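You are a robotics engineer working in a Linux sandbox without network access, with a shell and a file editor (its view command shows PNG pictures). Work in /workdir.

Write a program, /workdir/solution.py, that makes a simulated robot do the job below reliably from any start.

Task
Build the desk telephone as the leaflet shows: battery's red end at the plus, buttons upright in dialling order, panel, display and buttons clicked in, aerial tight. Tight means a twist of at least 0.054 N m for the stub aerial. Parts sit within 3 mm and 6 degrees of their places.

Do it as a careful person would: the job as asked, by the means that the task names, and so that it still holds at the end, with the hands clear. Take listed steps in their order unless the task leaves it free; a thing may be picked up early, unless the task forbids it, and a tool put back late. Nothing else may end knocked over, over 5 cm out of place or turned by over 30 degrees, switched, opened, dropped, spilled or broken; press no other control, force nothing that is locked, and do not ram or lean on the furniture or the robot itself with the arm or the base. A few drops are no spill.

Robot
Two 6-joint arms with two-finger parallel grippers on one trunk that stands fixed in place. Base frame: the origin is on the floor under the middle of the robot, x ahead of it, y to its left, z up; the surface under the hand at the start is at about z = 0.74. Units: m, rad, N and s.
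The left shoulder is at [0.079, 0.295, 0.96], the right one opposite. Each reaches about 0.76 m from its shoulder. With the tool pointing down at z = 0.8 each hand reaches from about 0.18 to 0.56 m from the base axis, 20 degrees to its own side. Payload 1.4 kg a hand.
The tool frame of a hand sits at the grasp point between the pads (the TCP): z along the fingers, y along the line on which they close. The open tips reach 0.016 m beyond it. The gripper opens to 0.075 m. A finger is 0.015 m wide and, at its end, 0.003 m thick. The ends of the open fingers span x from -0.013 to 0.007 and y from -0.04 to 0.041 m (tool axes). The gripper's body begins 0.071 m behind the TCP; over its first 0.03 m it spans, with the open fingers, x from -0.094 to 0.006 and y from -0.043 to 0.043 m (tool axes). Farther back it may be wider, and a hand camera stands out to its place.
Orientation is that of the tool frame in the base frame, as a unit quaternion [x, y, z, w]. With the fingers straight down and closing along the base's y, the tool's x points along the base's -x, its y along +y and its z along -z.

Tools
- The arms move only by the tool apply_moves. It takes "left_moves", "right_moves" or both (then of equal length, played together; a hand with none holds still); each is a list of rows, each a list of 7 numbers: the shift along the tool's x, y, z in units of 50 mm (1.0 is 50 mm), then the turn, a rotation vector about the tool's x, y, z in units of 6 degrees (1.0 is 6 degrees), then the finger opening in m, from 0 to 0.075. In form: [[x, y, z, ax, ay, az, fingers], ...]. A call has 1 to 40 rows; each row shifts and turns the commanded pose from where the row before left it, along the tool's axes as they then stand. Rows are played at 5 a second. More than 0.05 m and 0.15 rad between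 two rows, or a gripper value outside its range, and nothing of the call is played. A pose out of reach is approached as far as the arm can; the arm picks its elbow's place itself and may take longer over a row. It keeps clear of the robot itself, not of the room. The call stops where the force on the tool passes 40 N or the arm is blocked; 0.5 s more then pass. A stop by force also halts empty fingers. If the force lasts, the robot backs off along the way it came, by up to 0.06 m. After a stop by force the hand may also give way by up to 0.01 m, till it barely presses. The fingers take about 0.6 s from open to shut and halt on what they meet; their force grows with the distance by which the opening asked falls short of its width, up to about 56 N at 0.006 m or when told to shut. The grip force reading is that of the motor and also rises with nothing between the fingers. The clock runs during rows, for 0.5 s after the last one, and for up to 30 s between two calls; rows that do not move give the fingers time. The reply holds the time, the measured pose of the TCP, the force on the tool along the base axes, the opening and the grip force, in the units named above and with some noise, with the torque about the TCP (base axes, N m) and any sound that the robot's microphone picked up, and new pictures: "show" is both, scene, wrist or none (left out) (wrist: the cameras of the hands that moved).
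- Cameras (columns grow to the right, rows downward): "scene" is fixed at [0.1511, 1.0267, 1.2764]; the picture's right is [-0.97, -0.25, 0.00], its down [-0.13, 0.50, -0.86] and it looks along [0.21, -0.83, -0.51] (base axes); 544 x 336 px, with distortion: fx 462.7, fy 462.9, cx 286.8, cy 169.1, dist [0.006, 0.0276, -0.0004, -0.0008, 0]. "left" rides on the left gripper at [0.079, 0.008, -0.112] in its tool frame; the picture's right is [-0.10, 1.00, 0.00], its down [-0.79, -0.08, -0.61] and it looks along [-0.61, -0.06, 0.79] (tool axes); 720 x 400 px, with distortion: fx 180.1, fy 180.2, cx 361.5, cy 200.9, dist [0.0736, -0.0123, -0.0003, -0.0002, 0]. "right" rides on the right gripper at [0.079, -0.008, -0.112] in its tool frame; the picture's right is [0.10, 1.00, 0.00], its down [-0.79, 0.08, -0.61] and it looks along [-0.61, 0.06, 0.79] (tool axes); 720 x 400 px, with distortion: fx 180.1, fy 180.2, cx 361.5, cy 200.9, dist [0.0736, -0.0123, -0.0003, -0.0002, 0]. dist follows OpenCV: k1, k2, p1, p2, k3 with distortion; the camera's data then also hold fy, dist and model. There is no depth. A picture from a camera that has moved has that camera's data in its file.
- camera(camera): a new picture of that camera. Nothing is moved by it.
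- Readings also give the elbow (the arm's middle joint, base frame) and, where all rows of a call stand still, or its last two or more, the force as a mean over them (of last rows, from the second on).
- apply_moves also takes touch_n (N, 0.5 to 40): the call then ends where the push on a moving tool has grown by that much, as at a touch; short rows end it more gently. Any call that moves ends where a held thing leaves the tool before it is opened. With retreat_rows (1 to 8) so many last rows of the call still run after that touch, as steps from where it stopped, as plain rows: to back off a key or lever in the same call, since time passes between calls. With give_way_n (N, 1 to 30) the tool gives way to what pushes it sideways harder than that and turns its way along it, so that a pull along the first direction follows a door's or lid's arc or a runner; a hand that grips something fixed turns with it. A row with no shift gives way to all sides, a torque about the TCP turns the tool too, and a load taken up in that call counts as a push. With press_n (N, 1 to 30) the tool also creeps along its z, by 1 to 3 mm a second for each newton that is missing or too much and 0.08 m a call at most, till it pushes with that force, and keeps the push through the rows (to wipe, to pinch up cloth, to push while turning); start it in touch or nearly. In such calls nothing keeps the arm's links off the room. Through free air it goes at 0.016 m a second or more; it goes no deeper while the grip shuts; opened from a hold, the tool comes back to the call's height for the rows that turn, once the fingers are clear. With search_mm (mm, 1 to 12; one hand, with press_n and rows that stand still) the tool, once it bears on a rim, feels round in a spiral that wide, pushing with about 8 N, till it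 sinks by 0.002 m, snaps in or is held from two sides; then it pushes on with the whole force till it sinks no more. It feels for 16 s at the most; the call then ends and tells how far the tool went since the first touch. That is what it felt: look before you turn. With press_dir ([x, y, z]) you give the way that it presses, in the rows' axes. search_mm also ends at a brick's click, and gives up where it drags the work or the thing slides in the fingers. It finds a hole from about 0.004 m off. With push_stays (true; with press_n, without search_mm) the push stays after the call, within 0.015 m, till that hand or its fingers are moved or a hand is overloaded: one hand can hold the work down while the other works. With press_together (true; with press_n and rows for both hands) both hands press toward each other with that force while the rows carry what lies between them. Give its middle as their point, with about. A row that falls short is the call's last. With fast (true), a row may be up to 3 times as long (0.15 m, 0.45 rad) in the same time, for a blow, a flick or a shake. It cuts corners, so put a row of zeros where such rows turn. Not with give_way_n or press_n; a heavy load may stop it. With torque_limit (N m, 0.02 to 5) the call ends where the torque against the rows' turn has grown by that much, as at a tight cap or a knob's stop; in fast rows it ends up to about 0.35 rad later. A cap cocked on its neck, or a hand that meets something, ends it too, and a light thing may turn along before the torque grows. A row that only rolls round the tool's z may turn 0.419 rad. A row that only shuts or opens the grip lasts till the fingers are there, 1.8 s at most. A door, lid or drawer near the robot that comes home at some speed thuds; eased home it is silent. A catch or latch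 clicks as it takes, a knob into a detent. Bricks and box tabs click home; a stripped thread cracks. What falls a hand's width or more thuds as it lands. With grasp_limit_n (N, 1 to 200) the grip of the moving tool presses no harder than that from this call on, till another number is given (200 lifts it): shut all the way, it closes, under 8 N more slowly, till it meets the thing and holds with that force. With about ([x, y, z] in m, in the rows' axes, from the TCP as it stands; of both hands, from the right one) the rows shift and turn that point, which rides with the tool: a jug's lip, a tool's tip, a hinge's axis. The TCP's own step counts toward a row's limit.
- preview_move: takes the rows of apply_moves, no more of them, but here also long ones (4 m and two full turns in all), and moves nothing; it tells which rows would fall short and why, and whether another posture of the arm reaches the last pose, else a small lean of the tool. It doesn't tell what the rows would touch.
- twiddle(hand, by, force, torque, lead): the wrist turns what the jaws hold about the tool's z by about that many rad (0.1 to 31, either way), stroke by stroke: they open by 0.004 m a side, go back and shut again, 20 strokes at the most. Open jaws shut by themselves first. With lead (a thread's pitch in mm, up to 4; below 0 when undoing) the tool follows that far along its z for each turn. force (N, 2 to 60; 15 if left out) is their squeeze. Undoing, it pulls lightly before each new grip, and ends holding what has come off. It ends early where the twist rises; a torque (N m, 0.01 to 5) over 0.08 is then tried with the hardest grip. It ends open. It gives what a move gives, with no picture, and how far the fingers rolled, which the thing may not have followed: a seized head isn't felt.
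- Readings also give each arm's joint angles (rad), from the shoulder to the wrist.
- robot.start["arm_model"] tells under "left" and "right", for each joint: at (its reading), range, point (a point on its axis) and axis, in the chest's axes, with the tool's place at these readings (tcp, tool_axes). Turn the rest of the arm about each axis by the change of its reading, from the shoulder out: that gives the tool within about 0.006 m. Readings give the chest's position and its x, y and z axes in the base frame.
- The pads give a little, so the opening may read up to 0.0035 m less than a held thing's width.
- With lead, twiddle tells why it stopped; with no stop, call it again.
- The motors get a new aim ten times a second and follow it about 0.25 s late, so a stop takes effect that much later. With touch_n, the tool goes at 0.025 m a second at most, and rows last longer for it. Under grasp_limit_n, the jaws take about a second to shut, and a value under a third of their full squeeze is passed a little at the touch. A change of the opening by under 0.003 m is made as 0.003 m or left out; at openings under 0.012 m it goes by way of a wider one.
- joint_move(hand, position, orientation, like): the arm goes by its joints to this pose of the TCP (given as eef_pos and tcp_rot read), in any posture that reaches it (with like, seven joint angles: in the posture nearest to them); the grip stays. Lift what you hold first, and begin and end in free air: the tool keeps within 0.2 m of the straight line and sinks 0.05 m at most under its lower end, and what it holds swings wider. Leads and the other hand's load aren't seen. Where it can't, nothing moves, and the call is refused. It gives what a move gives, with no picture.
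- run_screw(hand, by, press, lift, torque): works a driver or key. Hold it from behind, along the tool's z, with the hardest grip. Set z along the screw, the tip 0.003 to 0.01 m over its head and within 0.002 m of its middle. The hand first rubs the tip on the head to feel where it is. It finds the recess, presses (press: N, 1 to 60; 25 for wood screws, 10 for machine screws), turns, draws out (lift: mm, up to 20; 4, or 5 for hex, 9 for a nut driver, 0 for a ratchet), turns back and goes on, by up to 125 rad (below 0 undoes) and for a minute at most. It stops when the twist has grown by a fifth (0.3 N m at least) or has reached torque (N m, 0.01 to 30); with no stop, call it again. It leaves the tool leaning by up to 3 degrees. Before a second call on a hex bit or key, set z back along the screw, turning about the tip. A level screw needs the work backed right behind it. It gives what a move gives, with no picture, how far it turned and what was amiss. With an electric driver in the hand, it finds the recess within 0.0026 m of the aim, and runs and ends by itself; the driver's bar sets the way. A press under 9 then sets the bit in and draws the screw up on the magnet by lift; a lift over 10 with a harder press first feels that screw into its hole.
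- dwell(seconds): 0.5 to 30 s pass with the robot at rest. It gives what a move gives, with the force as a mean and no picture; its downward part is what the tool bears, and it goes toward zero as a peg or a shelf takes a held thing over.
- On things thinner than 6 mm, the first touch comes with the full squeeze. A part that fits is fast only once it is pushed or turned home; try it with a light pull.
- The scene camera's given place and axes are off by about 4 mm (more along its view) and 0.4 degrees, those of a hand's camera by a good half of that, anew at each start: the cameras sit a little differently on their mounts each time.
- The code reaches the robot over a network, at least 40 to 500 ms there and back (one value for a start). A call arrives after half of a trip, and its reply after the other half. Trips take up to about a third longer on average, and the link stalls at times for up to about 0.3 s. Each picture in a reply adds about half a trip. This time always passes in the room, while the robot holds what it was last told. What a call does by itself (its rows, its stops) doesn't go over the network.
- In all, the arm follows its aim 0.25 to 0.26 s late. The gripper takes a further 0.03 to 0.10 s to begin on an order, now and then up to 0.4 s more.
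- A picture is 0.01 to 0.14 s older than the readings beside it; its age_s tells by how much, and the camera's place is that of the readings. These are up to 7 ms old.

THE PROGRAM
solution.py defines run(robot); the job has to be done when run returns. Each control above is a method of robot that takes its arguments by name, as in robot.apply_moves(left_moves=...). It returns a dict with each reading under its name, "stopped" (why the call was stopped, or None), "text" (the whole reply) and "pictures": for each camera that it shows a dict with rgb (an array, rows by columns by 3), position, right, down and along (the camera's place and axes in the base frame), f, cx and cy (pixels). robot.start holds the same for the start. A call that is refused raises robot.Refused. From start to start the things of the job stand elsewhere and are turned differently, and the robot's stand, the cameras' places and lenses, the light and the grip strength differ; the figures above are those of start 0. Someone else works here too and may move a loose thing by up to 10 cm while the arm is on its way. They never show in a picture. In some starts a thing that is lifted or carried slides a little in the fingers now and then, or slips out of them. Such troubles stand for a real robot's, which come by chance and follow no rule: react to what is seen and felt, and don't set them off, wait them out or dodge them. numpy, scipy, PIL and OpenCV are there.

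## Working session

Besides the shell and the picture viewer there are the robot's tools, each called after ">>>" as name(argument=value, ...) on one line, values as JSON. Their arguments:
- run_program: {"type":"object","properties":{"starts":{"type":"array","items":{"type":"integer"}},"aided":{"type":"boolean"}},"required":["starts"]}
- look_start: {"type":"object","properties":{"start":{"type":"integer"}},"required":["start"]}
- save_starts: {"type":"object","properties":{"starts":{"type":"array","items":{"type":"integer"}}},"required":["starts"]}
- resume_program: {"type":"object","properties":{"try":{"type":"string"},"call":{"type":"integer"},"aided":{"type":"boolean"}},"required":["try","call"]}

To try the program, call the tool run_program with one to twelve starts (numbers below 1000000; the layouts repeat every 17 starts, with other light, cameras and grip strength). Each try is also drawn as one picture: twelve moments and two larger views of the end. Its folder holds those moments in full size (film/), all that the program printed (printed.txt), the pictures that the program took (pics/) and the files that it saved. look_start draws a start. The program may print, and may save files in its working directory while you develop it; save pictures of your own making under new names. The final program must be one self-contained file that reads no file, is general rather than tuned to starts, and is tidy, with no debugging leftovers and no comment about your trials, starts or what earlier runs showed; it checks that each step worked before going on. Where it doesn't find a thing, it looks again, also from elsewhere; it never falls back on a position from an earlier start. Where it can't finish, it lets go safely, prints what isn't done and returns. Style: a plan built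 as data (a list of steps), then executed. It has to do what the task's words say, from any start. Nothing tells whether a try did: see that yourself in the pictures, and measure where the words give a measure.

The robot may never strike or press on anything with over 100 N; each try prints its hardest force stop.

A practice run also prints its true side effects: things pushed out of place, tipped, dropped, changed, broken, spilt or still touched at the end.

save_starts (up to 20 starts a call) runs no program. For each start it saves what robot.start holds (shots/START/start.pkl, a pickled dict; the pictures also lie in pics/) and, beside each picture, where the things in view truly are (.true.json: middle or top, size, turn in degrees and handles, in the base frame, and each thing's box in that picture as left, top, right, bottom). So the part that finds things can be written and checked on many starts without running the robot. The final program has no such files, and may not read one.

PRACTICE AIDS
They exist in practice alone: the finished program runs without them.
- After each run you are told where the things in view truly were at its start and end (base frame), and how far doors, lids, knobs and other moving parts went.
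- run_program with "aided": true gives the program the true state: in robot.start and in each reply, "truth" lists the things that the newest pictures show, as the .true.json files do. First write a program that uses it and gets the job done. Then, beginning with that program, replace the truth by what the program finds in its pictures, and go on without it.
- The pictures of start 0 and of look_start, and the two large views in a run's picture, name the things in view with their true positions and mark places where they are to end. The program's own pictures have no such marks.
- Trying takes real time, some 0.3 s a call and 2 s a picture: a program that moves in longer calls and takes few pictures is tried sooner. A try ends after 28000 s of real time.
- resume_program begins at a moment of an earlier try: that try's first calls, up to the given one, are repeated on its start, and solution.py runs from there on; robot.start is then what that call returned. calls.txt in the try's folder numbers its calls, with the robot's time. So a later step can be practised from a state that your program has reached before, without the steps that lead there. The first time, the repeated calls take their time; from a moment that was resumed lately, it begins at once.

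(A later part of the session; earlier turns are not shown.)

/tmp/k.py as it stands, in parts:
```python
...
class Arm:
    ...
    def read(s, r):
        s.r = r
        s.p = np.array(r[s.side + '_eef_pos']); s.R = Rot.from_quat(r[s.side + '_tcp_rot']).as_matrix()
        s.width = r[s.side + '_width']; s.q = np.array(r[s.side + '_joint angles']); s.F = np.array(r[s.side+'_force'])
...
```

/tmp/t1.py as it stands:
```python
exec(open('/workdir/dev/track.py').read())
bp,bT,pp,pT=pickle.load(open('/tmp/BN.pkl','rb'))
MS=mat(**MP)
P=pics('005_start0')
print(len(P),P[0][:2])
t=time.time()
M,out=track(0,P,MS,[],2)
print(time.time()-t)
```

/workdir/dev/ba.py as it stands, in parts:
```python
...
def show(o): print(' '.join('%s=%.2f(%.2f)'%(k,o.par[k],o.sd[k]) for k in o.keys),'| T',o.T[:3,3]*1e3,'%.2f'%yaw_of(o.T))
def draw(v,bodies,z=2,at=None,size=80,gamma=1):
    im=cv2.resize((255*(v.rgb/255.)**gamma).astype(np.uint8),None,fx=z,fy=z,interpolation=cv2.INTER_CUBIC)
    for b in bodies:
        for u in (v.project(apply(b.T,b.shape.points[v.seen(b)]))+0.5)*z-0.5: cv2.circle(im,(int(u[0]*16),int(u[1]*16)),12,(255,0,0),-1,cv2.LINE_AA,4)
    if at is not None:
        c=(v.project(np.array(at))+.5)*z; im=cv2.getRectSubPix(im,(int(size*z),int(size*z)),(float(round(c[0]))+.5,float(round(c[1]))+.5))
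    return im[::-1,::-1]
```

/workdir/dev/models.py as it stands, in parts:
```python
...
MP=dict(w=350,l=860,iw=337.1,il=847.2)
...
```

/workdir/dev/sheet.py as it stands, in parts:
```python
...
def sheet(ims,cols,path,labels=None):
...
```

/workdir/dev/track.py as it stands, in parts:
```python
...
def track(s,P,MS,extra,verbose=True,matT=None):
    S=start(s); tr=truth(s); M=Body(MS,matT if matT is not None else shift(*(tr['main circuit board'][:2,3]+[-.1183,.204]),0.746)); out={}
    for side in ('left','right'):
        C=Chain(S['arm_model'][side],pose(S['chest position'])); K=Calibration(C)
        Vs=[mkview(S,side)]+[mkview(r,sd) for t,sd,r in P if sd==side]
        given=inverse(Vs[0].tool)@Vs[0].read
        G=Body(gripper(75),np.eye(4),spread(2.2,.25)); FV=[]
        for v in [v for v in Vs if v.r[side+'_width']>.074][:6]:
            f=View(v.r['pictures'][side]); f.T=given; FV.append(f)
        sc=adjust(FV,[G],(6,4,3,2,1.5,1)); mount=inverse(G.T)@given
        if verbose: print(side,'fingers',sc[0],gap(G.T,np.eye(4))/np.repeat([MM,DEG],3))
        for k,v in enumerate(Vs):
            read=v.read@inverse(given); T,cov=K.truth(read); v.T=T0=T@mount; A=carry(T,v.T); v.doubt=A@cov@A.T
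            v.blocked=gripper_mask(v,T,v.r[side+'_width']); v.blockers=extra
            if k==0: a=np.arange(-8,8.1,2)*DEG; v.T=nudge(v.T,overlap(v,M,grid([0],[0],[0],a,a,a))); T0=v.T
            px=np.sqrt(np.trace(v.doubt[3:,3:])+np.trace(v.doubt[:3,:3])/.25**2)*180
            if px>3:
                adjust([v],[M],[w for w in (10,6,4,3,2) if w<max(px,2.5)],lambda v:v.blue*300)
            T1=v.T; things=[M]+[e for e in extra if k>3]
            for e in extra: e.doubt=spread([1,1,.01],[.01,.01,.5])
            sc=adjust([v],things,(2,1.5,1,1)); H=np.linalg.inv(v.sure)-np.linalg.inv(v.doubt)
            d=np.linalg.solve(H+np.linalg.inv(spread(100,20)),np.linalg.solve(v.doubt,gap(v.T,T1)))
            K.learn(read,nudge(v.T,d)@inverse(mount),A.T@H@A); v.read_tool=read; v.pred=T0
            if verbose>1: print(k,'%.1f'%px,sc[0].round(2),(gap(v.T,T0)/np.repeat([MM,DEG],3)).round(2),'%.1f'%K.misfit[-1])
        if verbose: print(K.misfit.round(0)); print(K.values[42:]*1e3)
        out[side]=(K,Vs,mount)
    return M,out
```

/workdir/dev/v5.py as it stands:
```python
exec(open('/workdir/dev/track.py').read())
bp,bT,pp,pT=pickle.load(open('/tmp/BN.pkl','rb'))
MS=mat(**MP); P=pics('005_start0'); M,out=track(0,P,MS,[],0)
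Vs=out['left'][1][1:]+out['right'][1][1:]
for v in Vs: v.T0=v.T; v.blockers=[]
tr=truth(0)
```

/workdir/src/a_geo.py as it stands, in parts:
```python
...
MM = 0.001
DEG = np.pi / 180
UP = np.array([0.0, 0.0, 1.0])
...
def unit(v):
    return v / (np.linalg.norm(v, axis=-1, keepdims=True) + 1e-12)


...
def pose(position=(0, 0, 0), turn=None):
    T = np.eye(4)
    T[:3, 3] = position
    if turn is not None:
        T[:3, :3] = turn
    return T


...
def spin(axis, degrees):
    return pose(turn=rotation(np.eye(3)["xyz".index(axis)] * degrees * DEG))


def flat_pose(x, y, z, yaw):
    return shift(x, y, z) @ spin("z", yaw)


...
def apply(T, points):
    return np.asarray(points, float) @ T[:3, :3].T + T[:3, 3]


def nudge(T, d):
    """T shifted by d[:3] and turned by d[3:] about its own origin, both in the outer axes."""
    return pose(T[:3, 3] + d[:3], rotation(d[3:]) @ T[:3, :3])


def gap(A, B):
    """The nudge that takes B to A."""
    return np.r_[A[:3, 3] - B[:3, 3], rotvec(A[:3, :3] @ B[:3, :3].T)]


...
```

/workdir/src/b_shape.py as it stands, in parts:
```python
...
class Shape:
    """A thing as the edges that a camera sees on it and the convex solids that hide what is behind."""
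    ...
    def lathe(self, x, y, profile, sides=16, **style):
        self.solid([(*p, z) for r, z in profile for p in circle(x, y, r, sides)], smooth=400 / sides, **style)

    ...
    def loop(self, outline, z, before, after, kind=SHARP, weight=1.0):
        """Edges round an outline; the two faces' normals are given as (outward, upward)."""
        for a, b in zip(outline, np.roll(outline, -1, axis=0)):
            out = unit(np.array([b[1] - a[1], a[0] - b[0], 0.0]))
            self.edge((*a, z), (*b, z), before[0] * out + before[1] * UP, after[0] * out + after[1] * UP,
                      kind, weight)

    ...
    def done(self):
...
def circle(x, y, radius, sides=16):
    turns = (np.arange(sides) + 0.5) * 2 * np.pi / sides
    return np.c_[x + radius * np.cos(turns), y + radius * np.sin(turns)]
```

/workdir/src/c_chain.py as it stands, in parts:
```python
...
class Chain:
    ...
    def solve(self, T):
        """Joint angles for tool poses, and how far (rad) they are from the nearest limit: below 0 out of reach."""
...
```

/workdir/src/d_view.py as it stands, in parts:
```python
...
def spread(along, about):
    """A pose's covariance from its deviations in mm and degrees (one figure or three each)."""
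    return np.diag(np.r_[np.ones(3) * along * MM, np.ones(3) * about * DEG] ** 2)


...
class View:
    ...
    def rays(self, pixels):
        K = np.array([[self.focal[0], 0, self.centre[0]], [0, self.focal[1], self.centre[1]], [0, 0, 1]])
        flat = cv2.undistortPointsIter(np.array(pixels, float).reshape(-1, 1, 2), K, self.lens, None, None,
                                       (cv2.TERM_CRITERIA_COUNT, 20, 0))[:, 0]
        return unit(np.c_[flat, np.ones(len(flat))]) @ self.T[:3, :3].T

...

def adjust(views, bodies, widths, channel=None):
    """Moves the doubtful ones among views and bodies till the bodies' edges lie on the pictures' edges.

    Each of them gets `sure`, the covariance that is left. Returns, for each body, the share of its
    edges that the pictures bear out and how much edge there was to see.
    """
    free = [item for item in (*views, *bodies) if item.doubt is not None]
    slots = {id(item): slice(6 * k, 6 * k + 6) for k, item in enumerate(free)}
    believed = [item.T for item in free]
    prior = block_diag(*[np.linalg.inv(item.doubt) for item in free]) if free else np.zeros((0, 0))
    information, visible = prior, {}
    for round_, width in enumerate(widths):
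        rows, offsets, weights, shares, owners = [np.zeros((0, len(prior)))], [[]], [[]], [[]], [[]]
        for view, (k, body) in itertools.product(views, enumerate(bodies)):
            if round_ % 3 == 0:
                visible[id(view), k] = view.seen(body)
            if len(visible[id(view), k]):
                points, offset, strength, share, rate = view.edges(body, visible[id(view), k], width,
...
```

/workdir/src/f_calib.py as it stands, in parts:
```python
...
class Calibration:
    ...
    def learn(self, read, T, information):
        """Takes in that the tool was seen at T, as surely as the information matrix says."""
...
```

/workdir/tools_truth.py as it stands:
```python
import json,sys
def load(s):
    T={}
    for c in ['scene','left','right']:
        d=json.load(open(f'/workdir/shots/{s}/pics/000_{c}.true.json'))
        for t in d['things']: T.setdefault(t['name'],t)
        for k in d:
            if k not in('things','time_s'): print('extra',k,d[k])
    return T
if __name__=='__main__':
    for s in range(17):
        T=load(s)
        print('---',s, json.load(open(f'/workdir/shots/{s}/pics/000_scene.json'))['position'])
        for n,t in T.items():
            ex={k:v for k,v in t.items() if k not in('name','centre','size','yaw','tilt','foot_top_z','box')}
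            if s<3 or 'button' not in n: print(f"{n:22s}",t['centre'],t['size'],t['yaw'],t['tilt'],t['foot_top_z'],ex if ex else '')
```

View /tmp/a.png

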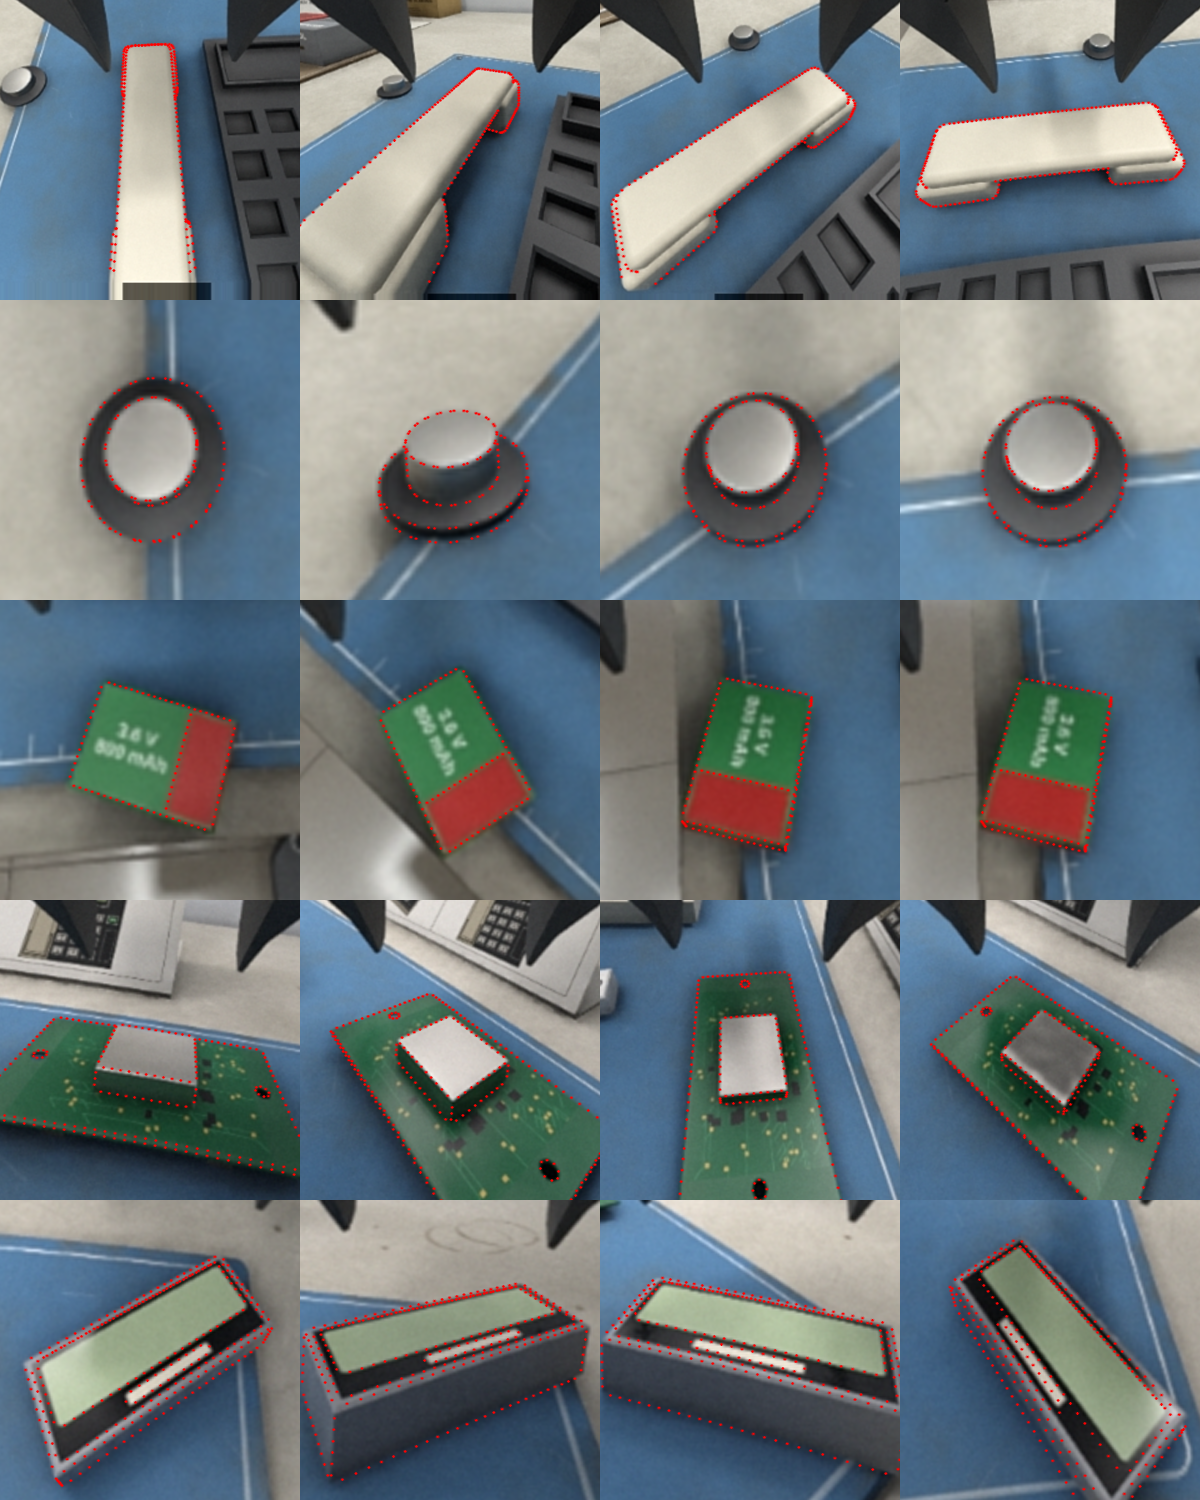

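```bash
cd /workdir; sed -i 's/^MP=.*/MP=dict(w=349.2,l=859.5,iw=336.2,il=846.6)/' dev/models.py; grep -h -i "aerial" shots/*/pics/*.true.json | head -3; python - <<'E'
from tools_truth import load
for s in range(17):
    for n,t in load(s).items():
        if 'aerial' in n: print(s,t)
E
cat > /tmp/t3.py <<'E'
exec(open('/workdir/dev/v5.py').read())
ims=[];lab=[]
for i in range(72,91):
    v=Vs[i]; T=v.tool
    c=T[:3,3]+T[:3,2]*0.0
    ims.append(cv2.resize(v.rgb[::-1,::-1][150:330,240:480],None,fx=1.25,fy=1.25,interpolation=cv2.INTER_CUBIC)); lab.append(i)
sheet(ims,5,'/tmp/a.png',lab)
E
python /tmp/t3.py; grep -n "aerial\|button" dev/ex3.py | head
```

```text
19:        for name, c in [('board', (0.498, -0.075, 0.76)), ('display', (0.509, -0.261, 0.755)), ('aerial', (0.41, -0.2, 0.753))]:
24:                view(R, c, yaw, pitch, 0.80, 10, 'buttons')
```

View /tmp/a.png

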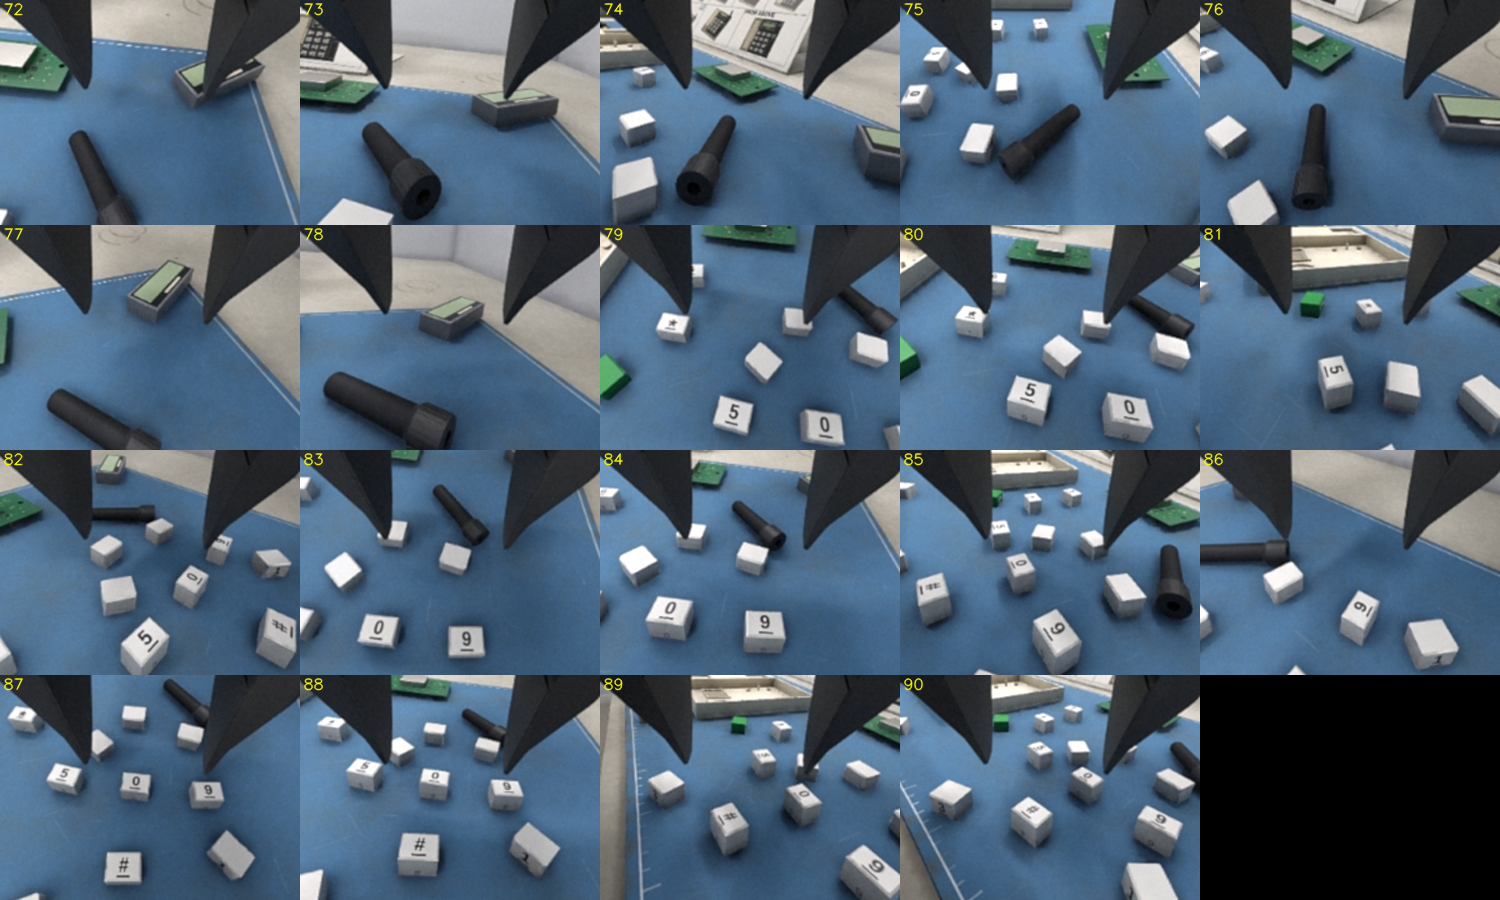

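```bash
cd /workdir; cat >> dev/models.py <<'E'
def aerial(R,h,r0,r1,L):
    S=Shape(2.07); S.lathe(0,0,[(R,0),(R,h)],sides=20); S.lathe(0,0,[(r0,h),(r1,L)],sides=20,foot=0); S.loop(circle(0,0,3.4,10)[::-1],0,(0,-1),(0,-1),weight=.5); return S.done()
EP=dict(R=8.5,h=14,r0=6.5,r1=5,L=70)
def button(w,l,h):
    S=Shape(2.07); S.box(-w/2,w/2,-l/2,l/2,-h/2,h/2); return S.done()
UP_=dict(w=20,l=14,h=17)
E
cat > /tmp/t4.py <<'E'
exec(open('/workdir/dev/v5.py').read())
def hit(v,px,z):
    r=v.rays([px])[0]; return v.T[:3,3]+r*(z-v.T[2,3])/r[2]
def px(u,v): return (719-(240+u/1.25),399-(150+v/1.25))
a=hit(Vs[75],px(108,167),.7545); b=hit(Vs[75],px(177,108),.752); print(a,b,np.linalg.norm(a-b))
z=unit(b-a); y=unit(np.cross(UP,z)); T=pose(a,np.array([np.cross(y,z),y,z]).T)
o=Obj(aerial,EP,T,free='xyzrpa'); Mo=Obj(mat,MP,M.T,free='',fixed=list(MP)); Mo.maxd=.4; o.maxd=.22
V=Vs[72:87]
for sig in (5,4,4,3,3,2,2,1.5,1.5,1,1,1,1): t=ba([(v,[Mo,o]) for v in V],sig,cam=[.5,.5,.5,.15,.15,.15])
print(t.mean(0)); show(o); print(o.T[:3,2])
ims=[draw(Vs[i],[o],z=3,at=apply(o.T,[0,0,.03]),size=100,gamma=.6) for i in (73,74,75,76,78)]
from tools_truth import load
L=load(0); Bs=[]
for n,t in L.items():
    if 'button' in n:
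        T=flat_pose(*t['centre'][:2],.746+(.007 if t['tilt'] else .0085),t['yaw'])@spin('x',t['tilt']); Bs.append(Obj(button,UP_,T,share=Bs[0] if Bs else None)); Bs[-1].maxd=.2
V=Vs[72:91]
for v in V: v.blockers=Bs+[o]
for sig in (3,2,2,1.5,1.5,1,1,1,1): t=ba([(v,[Mo]+Bs) for v in V],sig,cam=[.5,.5,.5,.15,.15,.15])
print(t.mean(0))
for b in Bs: show(b)
for i,k in ((80,4),(81,4),(88,0),(90,2),(79,6)): ims.append(draw(Vs[i],[],z=6,at=Bs[k].T[:3,3],size=50))
for i,k in ((80,4),(81,4),(88,0),(90,2),(79,6)): ims.append(draw(Vs[i],[Bs[k]],z=6,at=Bs[k].T[:3,3],size=50))
sheet(ims,5,'/tmp/a.png')
E
python /tmp/t4.py
```

```text
[ 0.386 -0.195  0.754] [ 0.438 -0.151  0.752] 0.06860525301237691
[0.165 0.39 ]
R=9.32(0.03) h=14.21(0.09) r0=7.15(0.04) r1=6.48(0.04) L=67.10(0.16) | T [ 382.999 -195.228  754.669] -178.09
[ 0.771  0.636 -0.046]
[0.231 0.294]
w=20.60(0.03) l=13.62(0.06) h=16.74(0.04) | T [ 272.815 -198.914  753.   ] -131.82
 | T [342.886 -97.761 753.   ] 53.65
 | T [230.625 -85.318 753.   ] -66.63
 | T [ 362.752 -175.449  753.   ] 78.28
 | T [309.92  -81.773 754.5  ] -97.49
 | T [411.846 -28.326 754.5  ] -82.40
 | T [323.197   2.92  753.   ] 56.13
 | T [ 378.752 -122.78   753.   ] 90.61
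 | T [232.  58. 753.] 148.00
```

View /tmp/a.png

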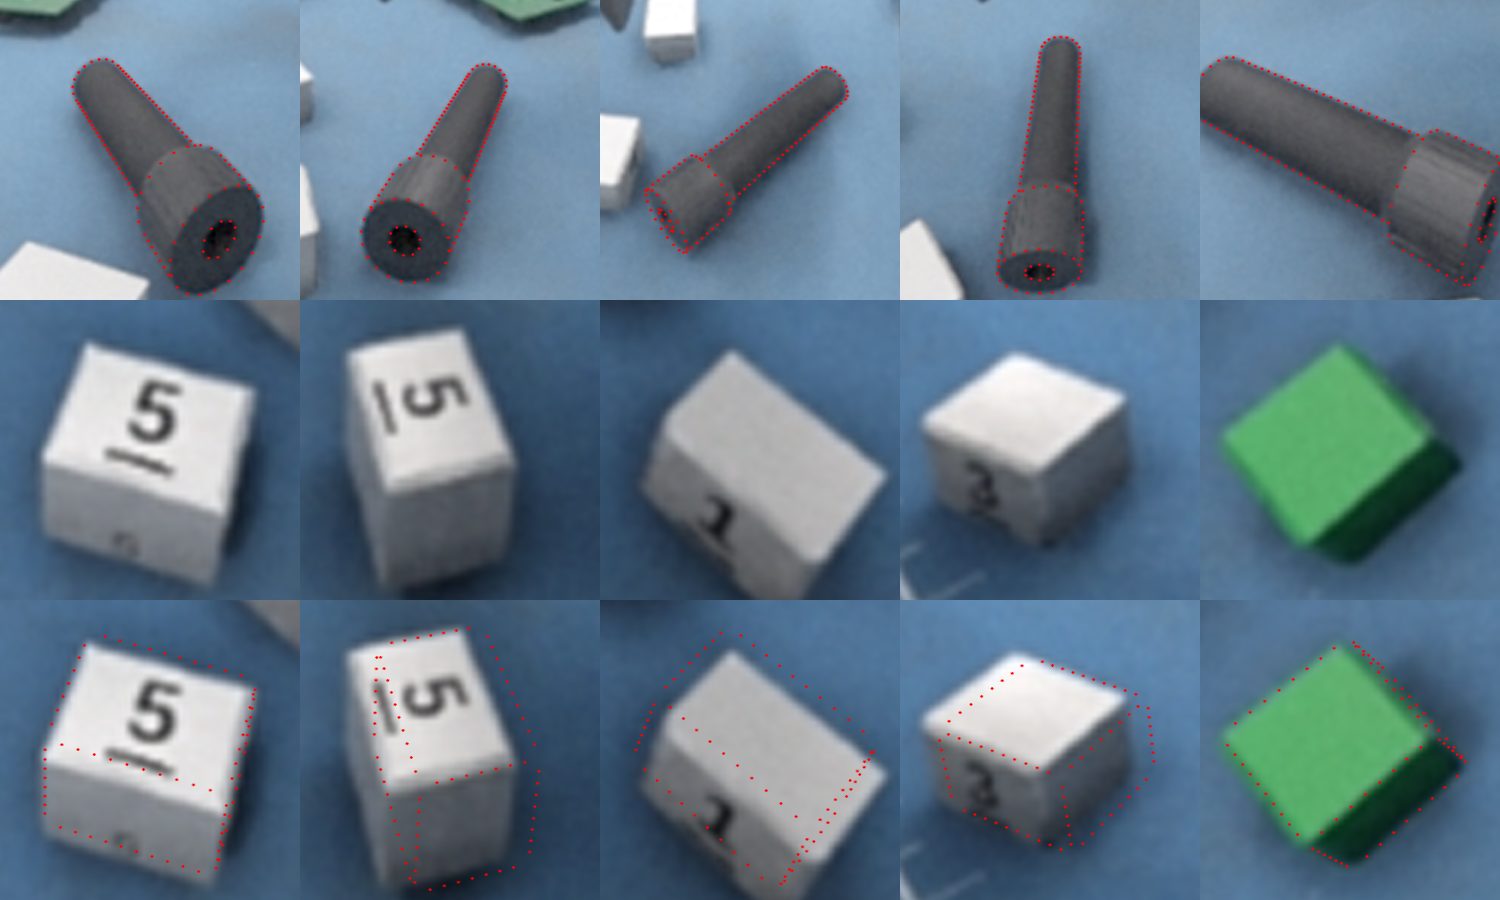

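```bash
cd /workdir; cat > /tmp/t4.py <<'E'
exec(open('/workdir/dev/v5.py').read())
from tools_truth import load
Mo=Obj(mat,MP,M.T,free='',fixed=list(MP)); Mo.maxd=.45
L=load(0); Bs=[]
for n,t in L.items():
    if 'button' in n:
        T=flat_pose(*t['centre'][:2],.746+(.007 if t['tilt'] else .0085),t['yaw'])@spin('x',t['tilt']); Bs.append(Obj(button,UP_,T,share=Bs[0] if Bs else None,fixed=list(UP_))); Bs[-1].maxd=.25
V=Vs[72:91]
for v in V: v.blockers=Bs
ims=[draw(Vs[i],Bs+[Mo],z=2)[200:700,300:1100] for i in (81,88)]
for sig in (5,4,3,3,2,2,1.5,1.5,1,1,1,1): t=ba([(v,[Mo]+Bs) for v in V],sig,cam=[3,3,3,.5,.5,.5])
print(t.mean(0))
for b in Bs: show(b)
U=np.repeat([MM,DEG],3)
for v in V: print((gap(v.T,v.T0)/U).round(1),(gap(v.T0,v.pred)/U).round(1),v.r['pictures']['right']['age_s'])
ims+=[draw(Vs[i],Bs+[Mo],z=2)[200:700,300:1100] for i in (81,88)]
sheet(ims,2,'/tmp/a.png')
E
python /tmp/t4.py
```

```text
[0.243 0.316]
 | T [ 269.034 -198.658  753.   ] -131.21
 | T [340.813 -96.578 753.   ] 52.94
 | T [230.063 -84.517 753.   ] -66.36
 | T [ 361.006 -174.589  753.   ] 78.17
 | T [306.275 -80.352 754.5  ] -97.07
 | T [411.561 -27.395 754.5  ] -81.88
 | T [320.745   5.305 753.   ] 56.92
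 | T [ 377.168 -121.962  753.   ] 90.72
 | T [231.699  58.384 753.   ] 152.74
[-3.6  1.4  1.6 -0.1 -0.2 -0.1] [ 0.3 -0.   0.9 -0.1 -0.1 -0.1] 0.125
[-2.3  1.   1.3 -0.2  0.4 -0.1] [-0.8 -1.3  0.6 -0.1  0.3  0. ] 0.116
[-1.7  2.5 -0.2  0.1 -0.1 -0. ] [-0.5 -0.1 -0.  -0.1  0.1  0. ] 0.117
[-5.3  0.8  1.8 -0.2 -0.7 -0.2] [ 0.5 -0.2 -0.8  0.2 -0.1 -0.1] 0.121
[-2.3  2.5  1.4  0.1 -0.   0.2] [-0.5 -0.6 -0.2  0.   0.   0.1] 0.125
[-3.   1.5  1.9  0.  -0.1  0.1] [ 0.6  1.2  0.1  0.1 -0.1  0. ] 0.106
[-0.7  0.7  0.3 -0.  -0.   0.1] [ 0.2  1.1 -0.9  0.1  0.1  0. ] 0.111
[-3.2  2.7  2.1 -0.  -0.1  0.2] [ 0.1  0.3  0.2  0.1 -0.3 -0.1] 0.135
[-2.3  3.6  0.3  0.2  0.  -0. ] [-0.5 -0.8  0.3 -0.1  0.3  0. ] 0.106
[-0.4  2.2 -0.3 -0.1 -0.1  0. ] [-2.2  0.7  0.6 -0.1  0.2 -0.3] 0.11
[ 1.3  2.4  0.7 -0.1  0.2 -0. ] [-2.3  0.9  1.6  0.5 -0.2  0.1] 0.123
[-2.2  1.3  1.4 -0.1 -0.2  0.1] [ 0.1  0.9 -0.3 -0.  -0.1 -0. ] 0.123
[-1.3 -0.2  0.1  0.1 -0.   0. ] [ 0.1  0.7 -0.6  0.   0.1  0.1] 0.128
[-3.1  2.4  0.8 -0.6 -0.1 -0.9] [-1.5  0.3  0.5 -0.   0.1 -0.2] 0.109
[ 0.9  0.  -0.7 -0.1 -0.  -0.3] [-1.2  0.7  0.6  0.  -0.1  0. ] 0.108
[ 0.2 -0.2  0.3  0.1 -0.1  0.1] [-1.8  0.3  0.6  0.  -0.2 -0.2] 0.112
[ 0.7 -0.1 -0.4 -0.1  0.   0. ] [ 0.   0.8 -0.8  0.1  0.1  0.1] 0.13
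[-0.6  1.  -0.5 -0.2 -0.1 -0.1] [-0.7  0.2 -0.1  0.   0.1 -0.1] 0.118
[-1.1  4.6  1.3 -0.8  0.3 -0.4] [ 1.  -0.6  0.2 -0.1  0.1 -0.2] 0.12
```

View /tmp/a.png

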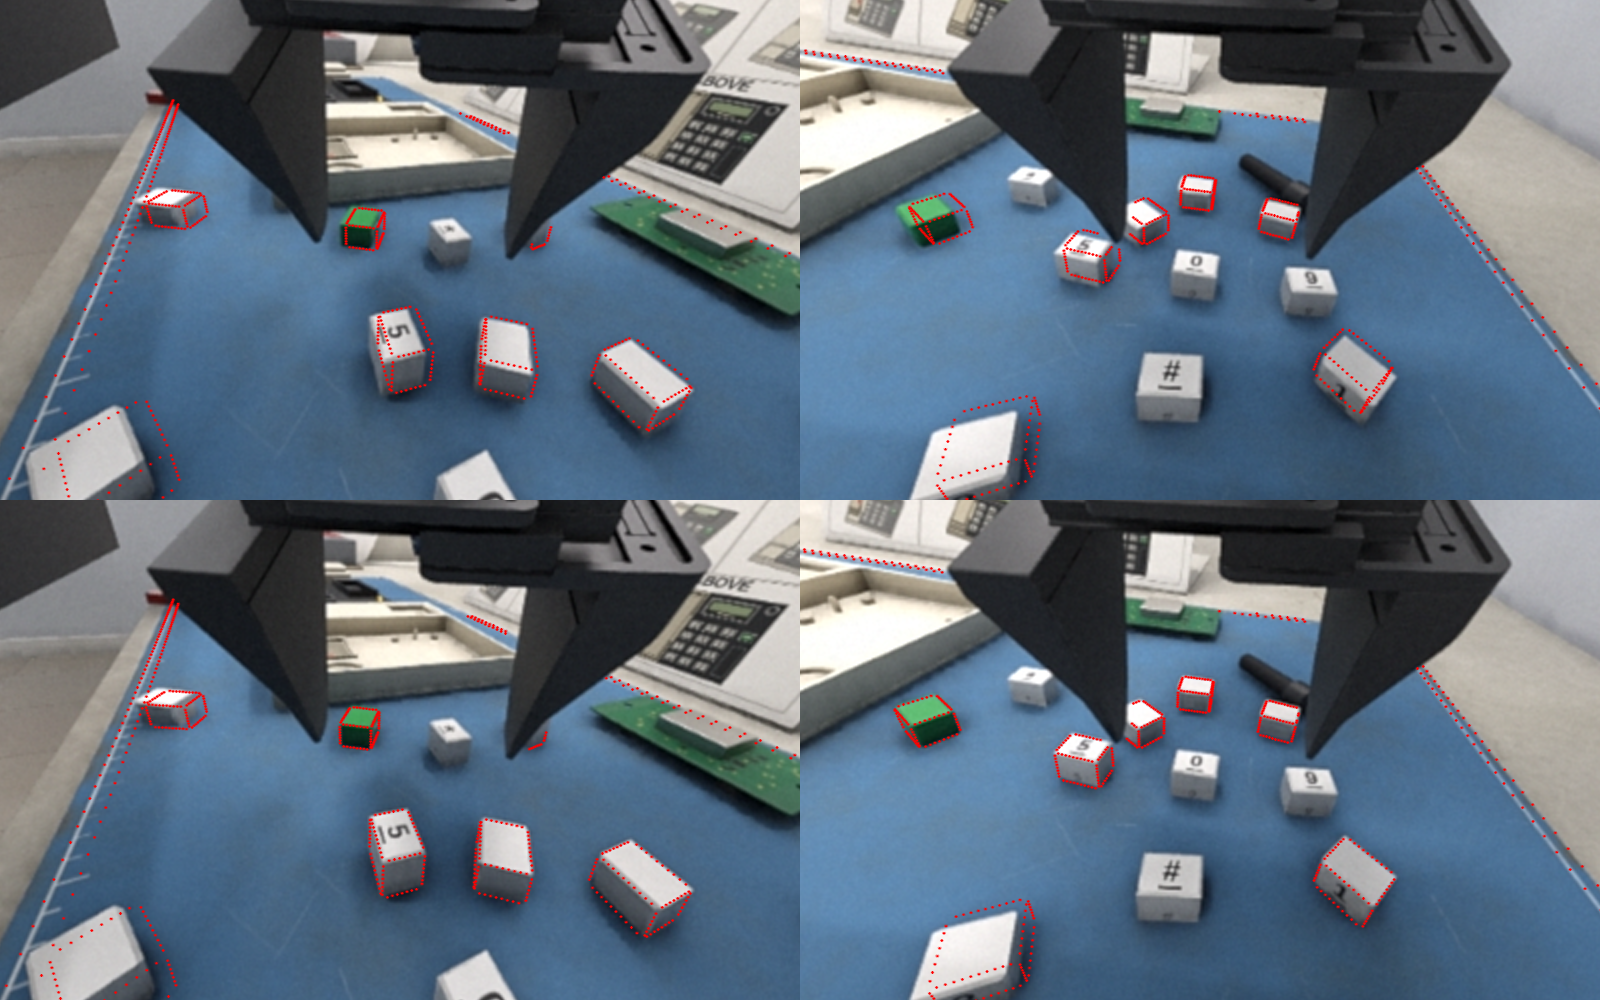

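```bash
cd /workdir; python - <<'E'
import re
s=open('src/d_view.py').read()
s=s.replace('def adjust(views, bodies, widths, channel=None):','def adjust(views, bodies, widths, channel=None, believed=None):')
s=s.replace('    believed = [item.T for item in free]\n','    believed = [(believed or {}).get(item, item.T) for item in free]\n')
open('src/d_view.py','w').write(s)
s=open('dev/track.py').read()
a=s.index("            px=np.sqrt"); b=s.index("            K.learn(")
s=s[:a]+'''            px=np.sqrt(np.trace(v.doubt[3:,3:])+np.trace(v.doubt[:3,:3])/.25**2)*180; tight=v.doubt; v.doubt=4*tight+spread(2,.3)
            adjust([v],[M],[10]*int(px>4)+[6,4,3,2],lambda v:v.blue*300)
            T1=v.T; things=[M]+[e for e in extra if k>3]
            for e in extra: e.doubt=spread([1,1,.01],[.01,.01,.5])
            sc=adjust([v],things,(2,1.5,1,1),believed={v:T0}); H=np.linalg.inv(v.sure)-np.linalg.inv(v.doubt)
            d=np.linalg.solve(H+np.linalg.inv(spread(100,20)),np.linalg.solve(v.doubt,gap(v.T,T0))); Tf=nudge(v.T,d)
            v.T=nudge(T0,np.linalg.solve(H+np.linalg.inv(tight),H@gap(Tf,T0))); v.sc=sc[0][0]
'''+s[b:].replace('nudge(v.T,d)@inverse','Tf@inverse')
open('dev/track.py','w').write(s)
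E
python /tmp/t1.py | tail -44; python /tmp/t4.py | head -12
```

```text
[ 0.     6.196  0.13  70.748 40.007 -1.507]
right fingers [0.88] [1.28  1.99  2.276 0.207 0.07  0.071]
0 33.0 [0.52] [ 4.12 -2.02 -1.6   0.69  0.05 -1.01] 0.0
1 10.2 [0.82] [ 0.5   1.04  0.61  0.13 -0.04  0.02] 0.0
2 5.6 [0.46] [0.37 2.24 1.16 0.12 0.4  0.16] 0.3
3 5.1 [0.69] [ 0.44 -1.35 -0.74  0.31  0.23 -0.15] 1.2
4 2.8 [0.66] [0.07 1.44 0.74 0.04 0.22 0.27] 4.5
5 3.4 [0.81] [ 2.08  1.04  0.02 -0.03  0.1  -0.02] 1.4
6 2.5 [0.7] [ 1.23  0.39 -1.74  0.11 -0.14  0.19] 3.7
7 3.0 [0.82] [ 2.08 -1.34 -0.2   0.32 -0.03 -0.15] 2.8
8 2.2 [0.71] [ 0.15  1.67 -1.67  0.25  0.21 -0.02] 1.4
9 2.2 [0.3] [ 0.16  0.77  0.66 -0.15  0.2   0.1 ] 1.8
10 2.1 [0.65] [-0.17 -0.71 -0.57  0.03 -0.04 -0.09] 0.8
11 1.4 [0.58] [-0.45  1.77  0.   -0.07 -0.05  0.13] 8.4
12 1.7 [0.82] [ 1.43  0.9   0.19 -0.04 -0.03  0.03] 3.8
13 1.7 [0.74] [ 0.16  0.81  0.11  0.09  0.03 -0.03] 1.4
14 1.4 [0.8] [ 0.19 -0.21  0.94 -0.07 -0.14 -0.11] 5.1
15 1.8 [0.38] [-0.05  0.78 -1.52  0.07  0.18 -0.07] 3.6
16 1.6 [0.34] [ 0.54  0.95 -0.23 -0.46 -0.13  0.22] 14.6
17 1.5 [0.82] [ 0.12 -0.27 -0.09  0.18 -0.07 -0.17] 2.5
18 1.3 [0.39] [-0.21  0.3  -0.46  0.01 -0.    0.16] 3.1
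19 1.4 [0.76] [ 0.34  0.39  0.33  0.01 -0.06  0.  ] 1.5
20 1.6 [0.46] [-0.04  0.07 -0.08  0.05  0.11 -0.01] 1.6
21 1.5 [0.57] [-0.1  -0.16  0.65 -0.02 -0.28 -0.15] 10.5
22 1.5 [0.41] [-0.23  0.2  -0.64 -0.03  0.21  0.07] 3.5
23 1.5 [0.62] [ 1.38  0.37 -0.71 -0.06  0.07 -0.27] 6.9
24 1.6 [0.5] [ 0.85 -0.55  0.54  0.3  -0.1   0.13] 4.2
25 1.3 [0.58] [ 0.02  0.4   0.1  -0.09 -0.09 -0.02] 3.7
26 1.3 [0.46] [-0.1  -0.31 -0.08  0.01  0.14  0.  ] 2.2
27 1.4 [0.6] [-0.18  0.22  0.09 -0.01  0.07 -0.16] 1.7
28 1.4 [0.61] [-0.04 -0.23  0.25  0.05  0.04  0.03] 0.4
29 1.3 [0.59] [ 0.08 -0.17  0.45 -0.07 -0.2  -0.2 ] 7.4
30 1.2 [0.53] [-0.52 -0.06 -0.02  0.01  0.16  0.04] 1.7
31 1.3 [0.51] [-0.05  0.14 -0.33  0.   -0.02 -0.16] 3.4
32 1.2 [0.54] [-0.24 -0.57 -0.11 -0.01  0.04  0.29] 3.4
33 1.4 [0.82] [-0.31 -0.69 -0.51  0.34  0.05 -0.07] 3.8
34 1.2 [0.72] [ 0.07  0.12  0.08 -0.02 -0.01  0.05] 1.2
35 1.1 [0.73] [ 0.11 -0.1  -0.    0.02 -0.01 -0.04] 0.9
36 1.1 [0.73] [ 0.01  0.04 -0.09 -0.01  0.02  0.05] 0.3
37 1.1 [0.74] [ 0.12 -0.13 -0.01  0.03 -0.01 -0.05] 0.6
38 1.1 [0.74] [-0.1   0.05  0.03  0.    0.02  0.05] 0.4
[ 2. 12.  4.  3.  4.  5.  3. 12.  4.  5.  2.  6.  3.  1.  4.  3. 21.  1.  6.  1.  1. 10.  5.  7.  6.  3.  2.  2.  1.  7.  2.  5.  4.  1.  0.  0.  0.  1.  0.]
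[ 0.     7.947 -5.696 44.476 18.792  0.678]
3.430182456970215
[0.225 0.371]
 | T [ 273.077 -199.555  753.   ] -131.47
 | T [344.113 -98.432 753.   ] 53.06
 | T [230.883 -85.237 753.   ] -67.96
 | T [ 363.788 -175.458  753.   ] 78.13
 | T [309.998 -82.716 754.5  ] -97.08
 | T [413.628 -30.833 754.5  ] -81.79
 | T [324.332   1.835 753.   ] 57.06
 | T [ 379.801 -123.635  753.   ] 91.04
 | T [231.482  56.976 753.   ] 150.12
[-0.6  0.5  0.  -0.1 -0.1 -0.1] [ 0.2 -0.2  0.9 -0.1 -0.1 -0.1] 0.125
[ 0.7  0.4 -0.8 -0.1 -0.  -0.5] [-0.1  0.8 -1.5  0.1  0.2 -0.1] 0.116
```

```bash
cd /workdir; cat dev/ex6.py; python - <<'E'
import pickle
L=pickle.load(open('runs/009_start3/log.pkl','rb'))
r=L[10][4]; print(r.keys()); print(r['text'])
L=pickle.load(open('runs/006_start0/log.pkl','rb'))
import glob
seen=set()
for f in glob.glob('runs/*/log.pkl'):
    for e in pickle.load(open(f,'rb')):
        r=e[-1]
        if r.get('stopped') and r['stopped'][:25] not in seen: seen.add(r['stopped'][:25]); print(f,r['stopped'],'|',r['text'][:300])
E
```

```text
def run(robot):
    rng=np.random.default_rng(1); A=XArm(robot,'right'); D=np.array([1,5,3,9,8,10])*1e-3
    def jac(q): return np.array([gap(A.C.forward(q+1e-5*e),A.C.forward(q))/1e-5 for e in np.eye(6)]).T
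    def rq(r): return np.array(r['right_joint angles'])[JOINTS]
    XArm(robot,'left').travel(shift(0.28,0.42,1.0)@ori(25,0))
    T0=shift(0.40,-0.05,0.85)@ori(0,10); A.travel(T0,hold=3); res={}
    for trial in range(10):
        for ctl in ('I','J3','J3c','J6'):
            T=shift(*rng.normal(size=2)*0.02,0)@T0; A.path([shift(*rng.normal(size=2)*0.02,0.02)@T]); r=A.path([shift(0,0,0.004)@T],hold=1); E=[]
            goals=[shift(0,0,0.004)@T]*4+[shift(0,0,0.002)@T,T,shift(0,0,-0.002)@T]; last=np.zeros(6)
            for k,G in enumerate(goals):
                e=gap(G,A.read); q=rq(r); qc=A.C.solve(A.aim)[0]; J=jac(q)
                if k==0: E.append(e[:3]*1e3)
                if ctl=='I': N=shift(*e[:3])@A.aim
                else:
                    dq=np.r_[np.linalg.solve(J[:3,:3],e[:3]),0,0,0]
                    if ctl=='J6': dq=np.linalg.solve(J.T@np.diag([1,1,1,.01,.01,.01])@J+np.diag([0,0,0,1,1,1])*.02,J.T@np.diag([1,1,1,.01,.01,.01])@e)
                    new=qc+dq
                    if ctl!='J3':
                        room=np.maximum(0,0.7*D-np.sign(dq)*(qc-q)); new+=np.sign(dq)*room*np.clip(np.abs(dq)/1.5e-3,0,1)
                    N=A.C.forward(new)@inverse(A.C.forward(qc))@A.aim
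                r=A.path([N],hold=0 if k%2 else 1,tag=ctl); E.append(gap(G,A.read)[:3]*1e3)
            res.setdefault(ctl,[]).append(E)
    for c,E in res.items():
        E=np.array(E); print(c,'xy',np.sqrt((E[...,:2]**2).sum(-1).mean(0)).round(2),'z',np.sqrt((E[...,2]**2).mean(0)).round(2))
    for g in (0.07,0.066,0.03,0.026,0.02,0.024,0.014,0.018,0.014,0.0):
        p=A.read; A.grip=g; A.path([],hold=3); print(g,(gap(A.read,p)[:3]*1e3).round(1),end=';')
    pickle.dump(LOG,open('log.pkl','wb'))
dict_keys(['stopped', 'text', 't', 'left_eef_pos', 'left_tcp_rot', 'left_force', 'left_wrist_torque', 'left_width', 'left_grip_force', 'left_joint angles', 'left_elbow', 'right_eef_pos', 'right_tcp_rot', 'right_force', 'right_wrist_torque', 'right_width', 'right_grip_force', 'right_joint angles', 'right_elbow', "right joints allow a turn about the tool's z of", 'chest position', 'chest axes', 'truth', 'pictures'])
t: 12.3
left_eef_pos: [0.2794, 0.4201, 0.9989]
left_tcp_rot: [-0.219, 0.976, 0.003, -0.005]
left_force: [1.8, 0.8, 0.1]
left_wrist_torque: [0.02, 0.05, 0.01]
left_width: 0.075
left_grip_force: 0.0
left_joint angles: [-0.487, 0.093, 0.0, 1.655, 1.403, 1.58, -0.045]
left_elbow: [0.0989, 0.3209, 1.2231]
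right_eef_pos: [0.4075, -0.0329, 0.8479]
right_tcp_rot: [-0.004, 0.997, 0.002, 0.083]
right_force: [-0.4, 0.2, 2.5]
right_wrist_torque: [-0.02, 0.03, 0.03]
right_width: 0.075
right_grip_force: 0.1
right_joint angles: [0.634, 0.733, 0.0, 1.335, 0.937, 1.665, 0.62]
right_elbow: [0.218, -0.184, 1.1561]
right joints allow a turn about the tool's z of: [1.396, -2.793]
chest position: [0.0001, 0.0001, 0.96]
chest axes: [[1.0, 0.0, 0.0], [0.0, 1.0, 0.0], [0.0, 0.0, 1.0]]
runs/008_start3/log.pkl stopped in row 4 (left hand): the force on the tool passed its limit at 40 N (the readings are from after the stop) (hand on the other arm); the commanded pose is now the measured one | t: 326.4
left_eef_pos: [0.2605, 0.0872, 1.0098]
left_tcp_rot: [0.007, 1.0, -0.003, 0.006]
left_force: [-3.7, 2.5, -1.6]
left_wrist_torque: [-0.06, -0.03, 0.03]
left_width: 0.075
left_grip_force: 0.2
left_joint angles: [0.719, 0.195, 0.0, 1.491, 1.443, 1.574, 0.705]
left_elbow: [0.1141, 0.2529, 1.219
runs/006_start0/log.pkl stopped in row 2 (right hand): the force on the tool changed by as much as was asked; the commanded pose now lies on the row's line, as far along as the tool got | t: 45.2
left_eef_pos: [0.3306, 0.3004, 0.948]
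left_tcp_rot: [-0.003, 1.0, 0.004, -0.001]
left_force: [0.5, -0.7, 0.2]
left_wrist_torque: [0.0, 0.0, -0.04]
left_width: 0.075
left_grip_force: 0.1
left_joint angles: [0.002, 0.171, 0.0, 1.768, 1.204, 1.58, 0.009]
left_elbow: [0.1249, 0.3002, 1.22]
right
runs/006_start0/log.pkl stopped in row 6 (right hand): the force on the tool passed its limit at 42 N (the readings are from after the stop); the commanded pose is now the measured one | t: 64.0
left_eef_pos: [0.3307, 0.3005, 0.948]
left_tcp_rot: [-0.003, 1.0, 0.004, -0.001]
left_force: [0.1, -0.4, -0.6]
left_mean force: [0.04, -0.04, -0.37]
left_wrist_torque: [0.05, -0.01, 0.02]
left_width: 0.075
left_grip_force: 0.0
left_joint angles: [0.002, 0.171, 0.0, 1.768, 1.204, 1.578, 0.009
runs/006_start0/log.pkl stopped in row 3 (right hand): the force on the tool passed its limit at 45 N (the readings are from after the stop); the commanded pose is now the measured one | t: 67.2
left_eef_pos: [0.3307, 0.3004, 0.948]
left_tcp_rot: [-0.003, 1.0, 0.004, -0.001]
left_force: [-0.7, -1.0, 0.0]
left_wrist_torque: [0.0, -0.01, -0.02]
left_width: 0.075
left_grip_force: 0.1
left_joint angles: [0.002, 0.171, 0.0, 1.768, 1.204, 1.578, 0.009]
left_elbow: [0.1249, 0.3002, 1.22]
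r
runs/006_start0/log.pkl stopped in row 7 (right hand): the force on the tool changed by as much as was asked; the commanded pose now lies on the row's line, as far along as the tool got | t: 91.7
left_eef_pos: [0.3308, 0.3004, 0.948]
left_tcp_rot: [-0.003, 1.0, 0.004, -0.001]
left_force: [-0.4, 0.1, -0.1]
left_wrist_torque: [0.03, 0.03, -0.01]
left_width: 0.075
left_grip_force: 0.2
left_joint angles: [0.002, 0.171, 0.0, 1.768, 1.204, 1.578, 0.009]
left_elbow: [0.1249, 0.3002, 1.22]
r
runs/006_start0/log.pkl stopped in row 4 (right hand): the force on the tool passed its limit at 43 N (the readings are from after the stop); the commanded pose is now the measured one | t: 109.9
left_eef_pos: [0.3308, 0.3004, 0.948]
left_tcp_rot: [-0.003, 1.0, 0.004, -0.001]
left_force: [-0.1, 0.1, 0.2]
left_wrist_torque: [0.02, 0.01, 0.0]
left_width: 0.075
left_grip_force: 0.0
left_joint angles: [0.002, 0.171, 0.0, 1.768, 1.204, 1.578, 0.007]
left_elbow: [0.1249, 0.3002, 1.22]
rig
runs/007_start13/log.pkl stopped in row 10 (right hand): the arm was blocked (forearm on something outside); the commanded pose is now the measured one | t: 165.4
left_eef_pos: [0.2523, 0.5489, 1.0193]
left_tcp_rot: [-0.424, 0.906, 0.004, 0.003]
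left_force: [-0.1, -0.3, -0.2]
left_wrist_torque: [0.03, -0.03, 0.01]
left_width: 0.075
left_grip_force: 0.1
left_joint angles: [-0.906, 0.346, 0.0, 1.26, 1.527, 1.576, -0.031]
left_elbow: [0.1272, 0.386, 1.2
runs/008_start12/log.pkl stopped in row 1 (right hand): the force on the tool passed its limit at 40 N (the readings are from after the stop); the commanded pose is now the measured one | t: 56.8
left_eef_pos: [0.3247, 0.0893, 0.9686]
left_tcp_rot: [0.003, 1.0, 0.0, 0.006]
left_force: [-1.4, 1.3, -0.8]
left_wrist_torque: [0.0, 0.02, 0.03]
left_width: 0.0749
left_grip_force: 0.1
left_joint angles: [0.602, 0.384, 0.0, 1.408, 1.339, 1.578, 0.595]
left_elbow: [0.1582, 0.2331, 1.205]
righ
runs/008_start12/log.pkl stopped in row 9 (right hand): the arm was blocked; the commanded pose is now the measured one | t: 553.4
left_eef_pos: [0.3196, 0.177, 0.98]
left_tcp_rot: [0.128, 0.974, 0.185, -0.009]
left_force: [1.2, 1.0, -0.5]
left_wrist_torque: [0.0, 0.07, 0.05]
left_width: 0.0749
left_grip_force: 0.0
left_joint angles: [0.578, 0.374, 0.0, 1.442, 1.511, 1.897, 0.347]
left_elbow: [0.157, 0.2361, 1.2061]
ri
runs/007_start12/log.pkl stopped in row 12 (right hand): the arm was blocked (forearm on something outside); the commanded pose is now the measured one | t: 180.7
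left_eef_pos: [0.2508, 0.5513, 1.0177]
left_tcp_rot: [-0.423, 0.906, 0.002, 0.004]
left_force: [0.2, -0.1, -0.3]
left_wrist_torque: [0.0, 0.04, 0.0]
left_width: 0.0749
left_grip_force: 0.1
left_joint angles: [-0.915, 0.349, 0.0, 1.26, 1.524, 1.571, -0.042]
left_elbow: [0.1269, 0.3879, 1.208
```

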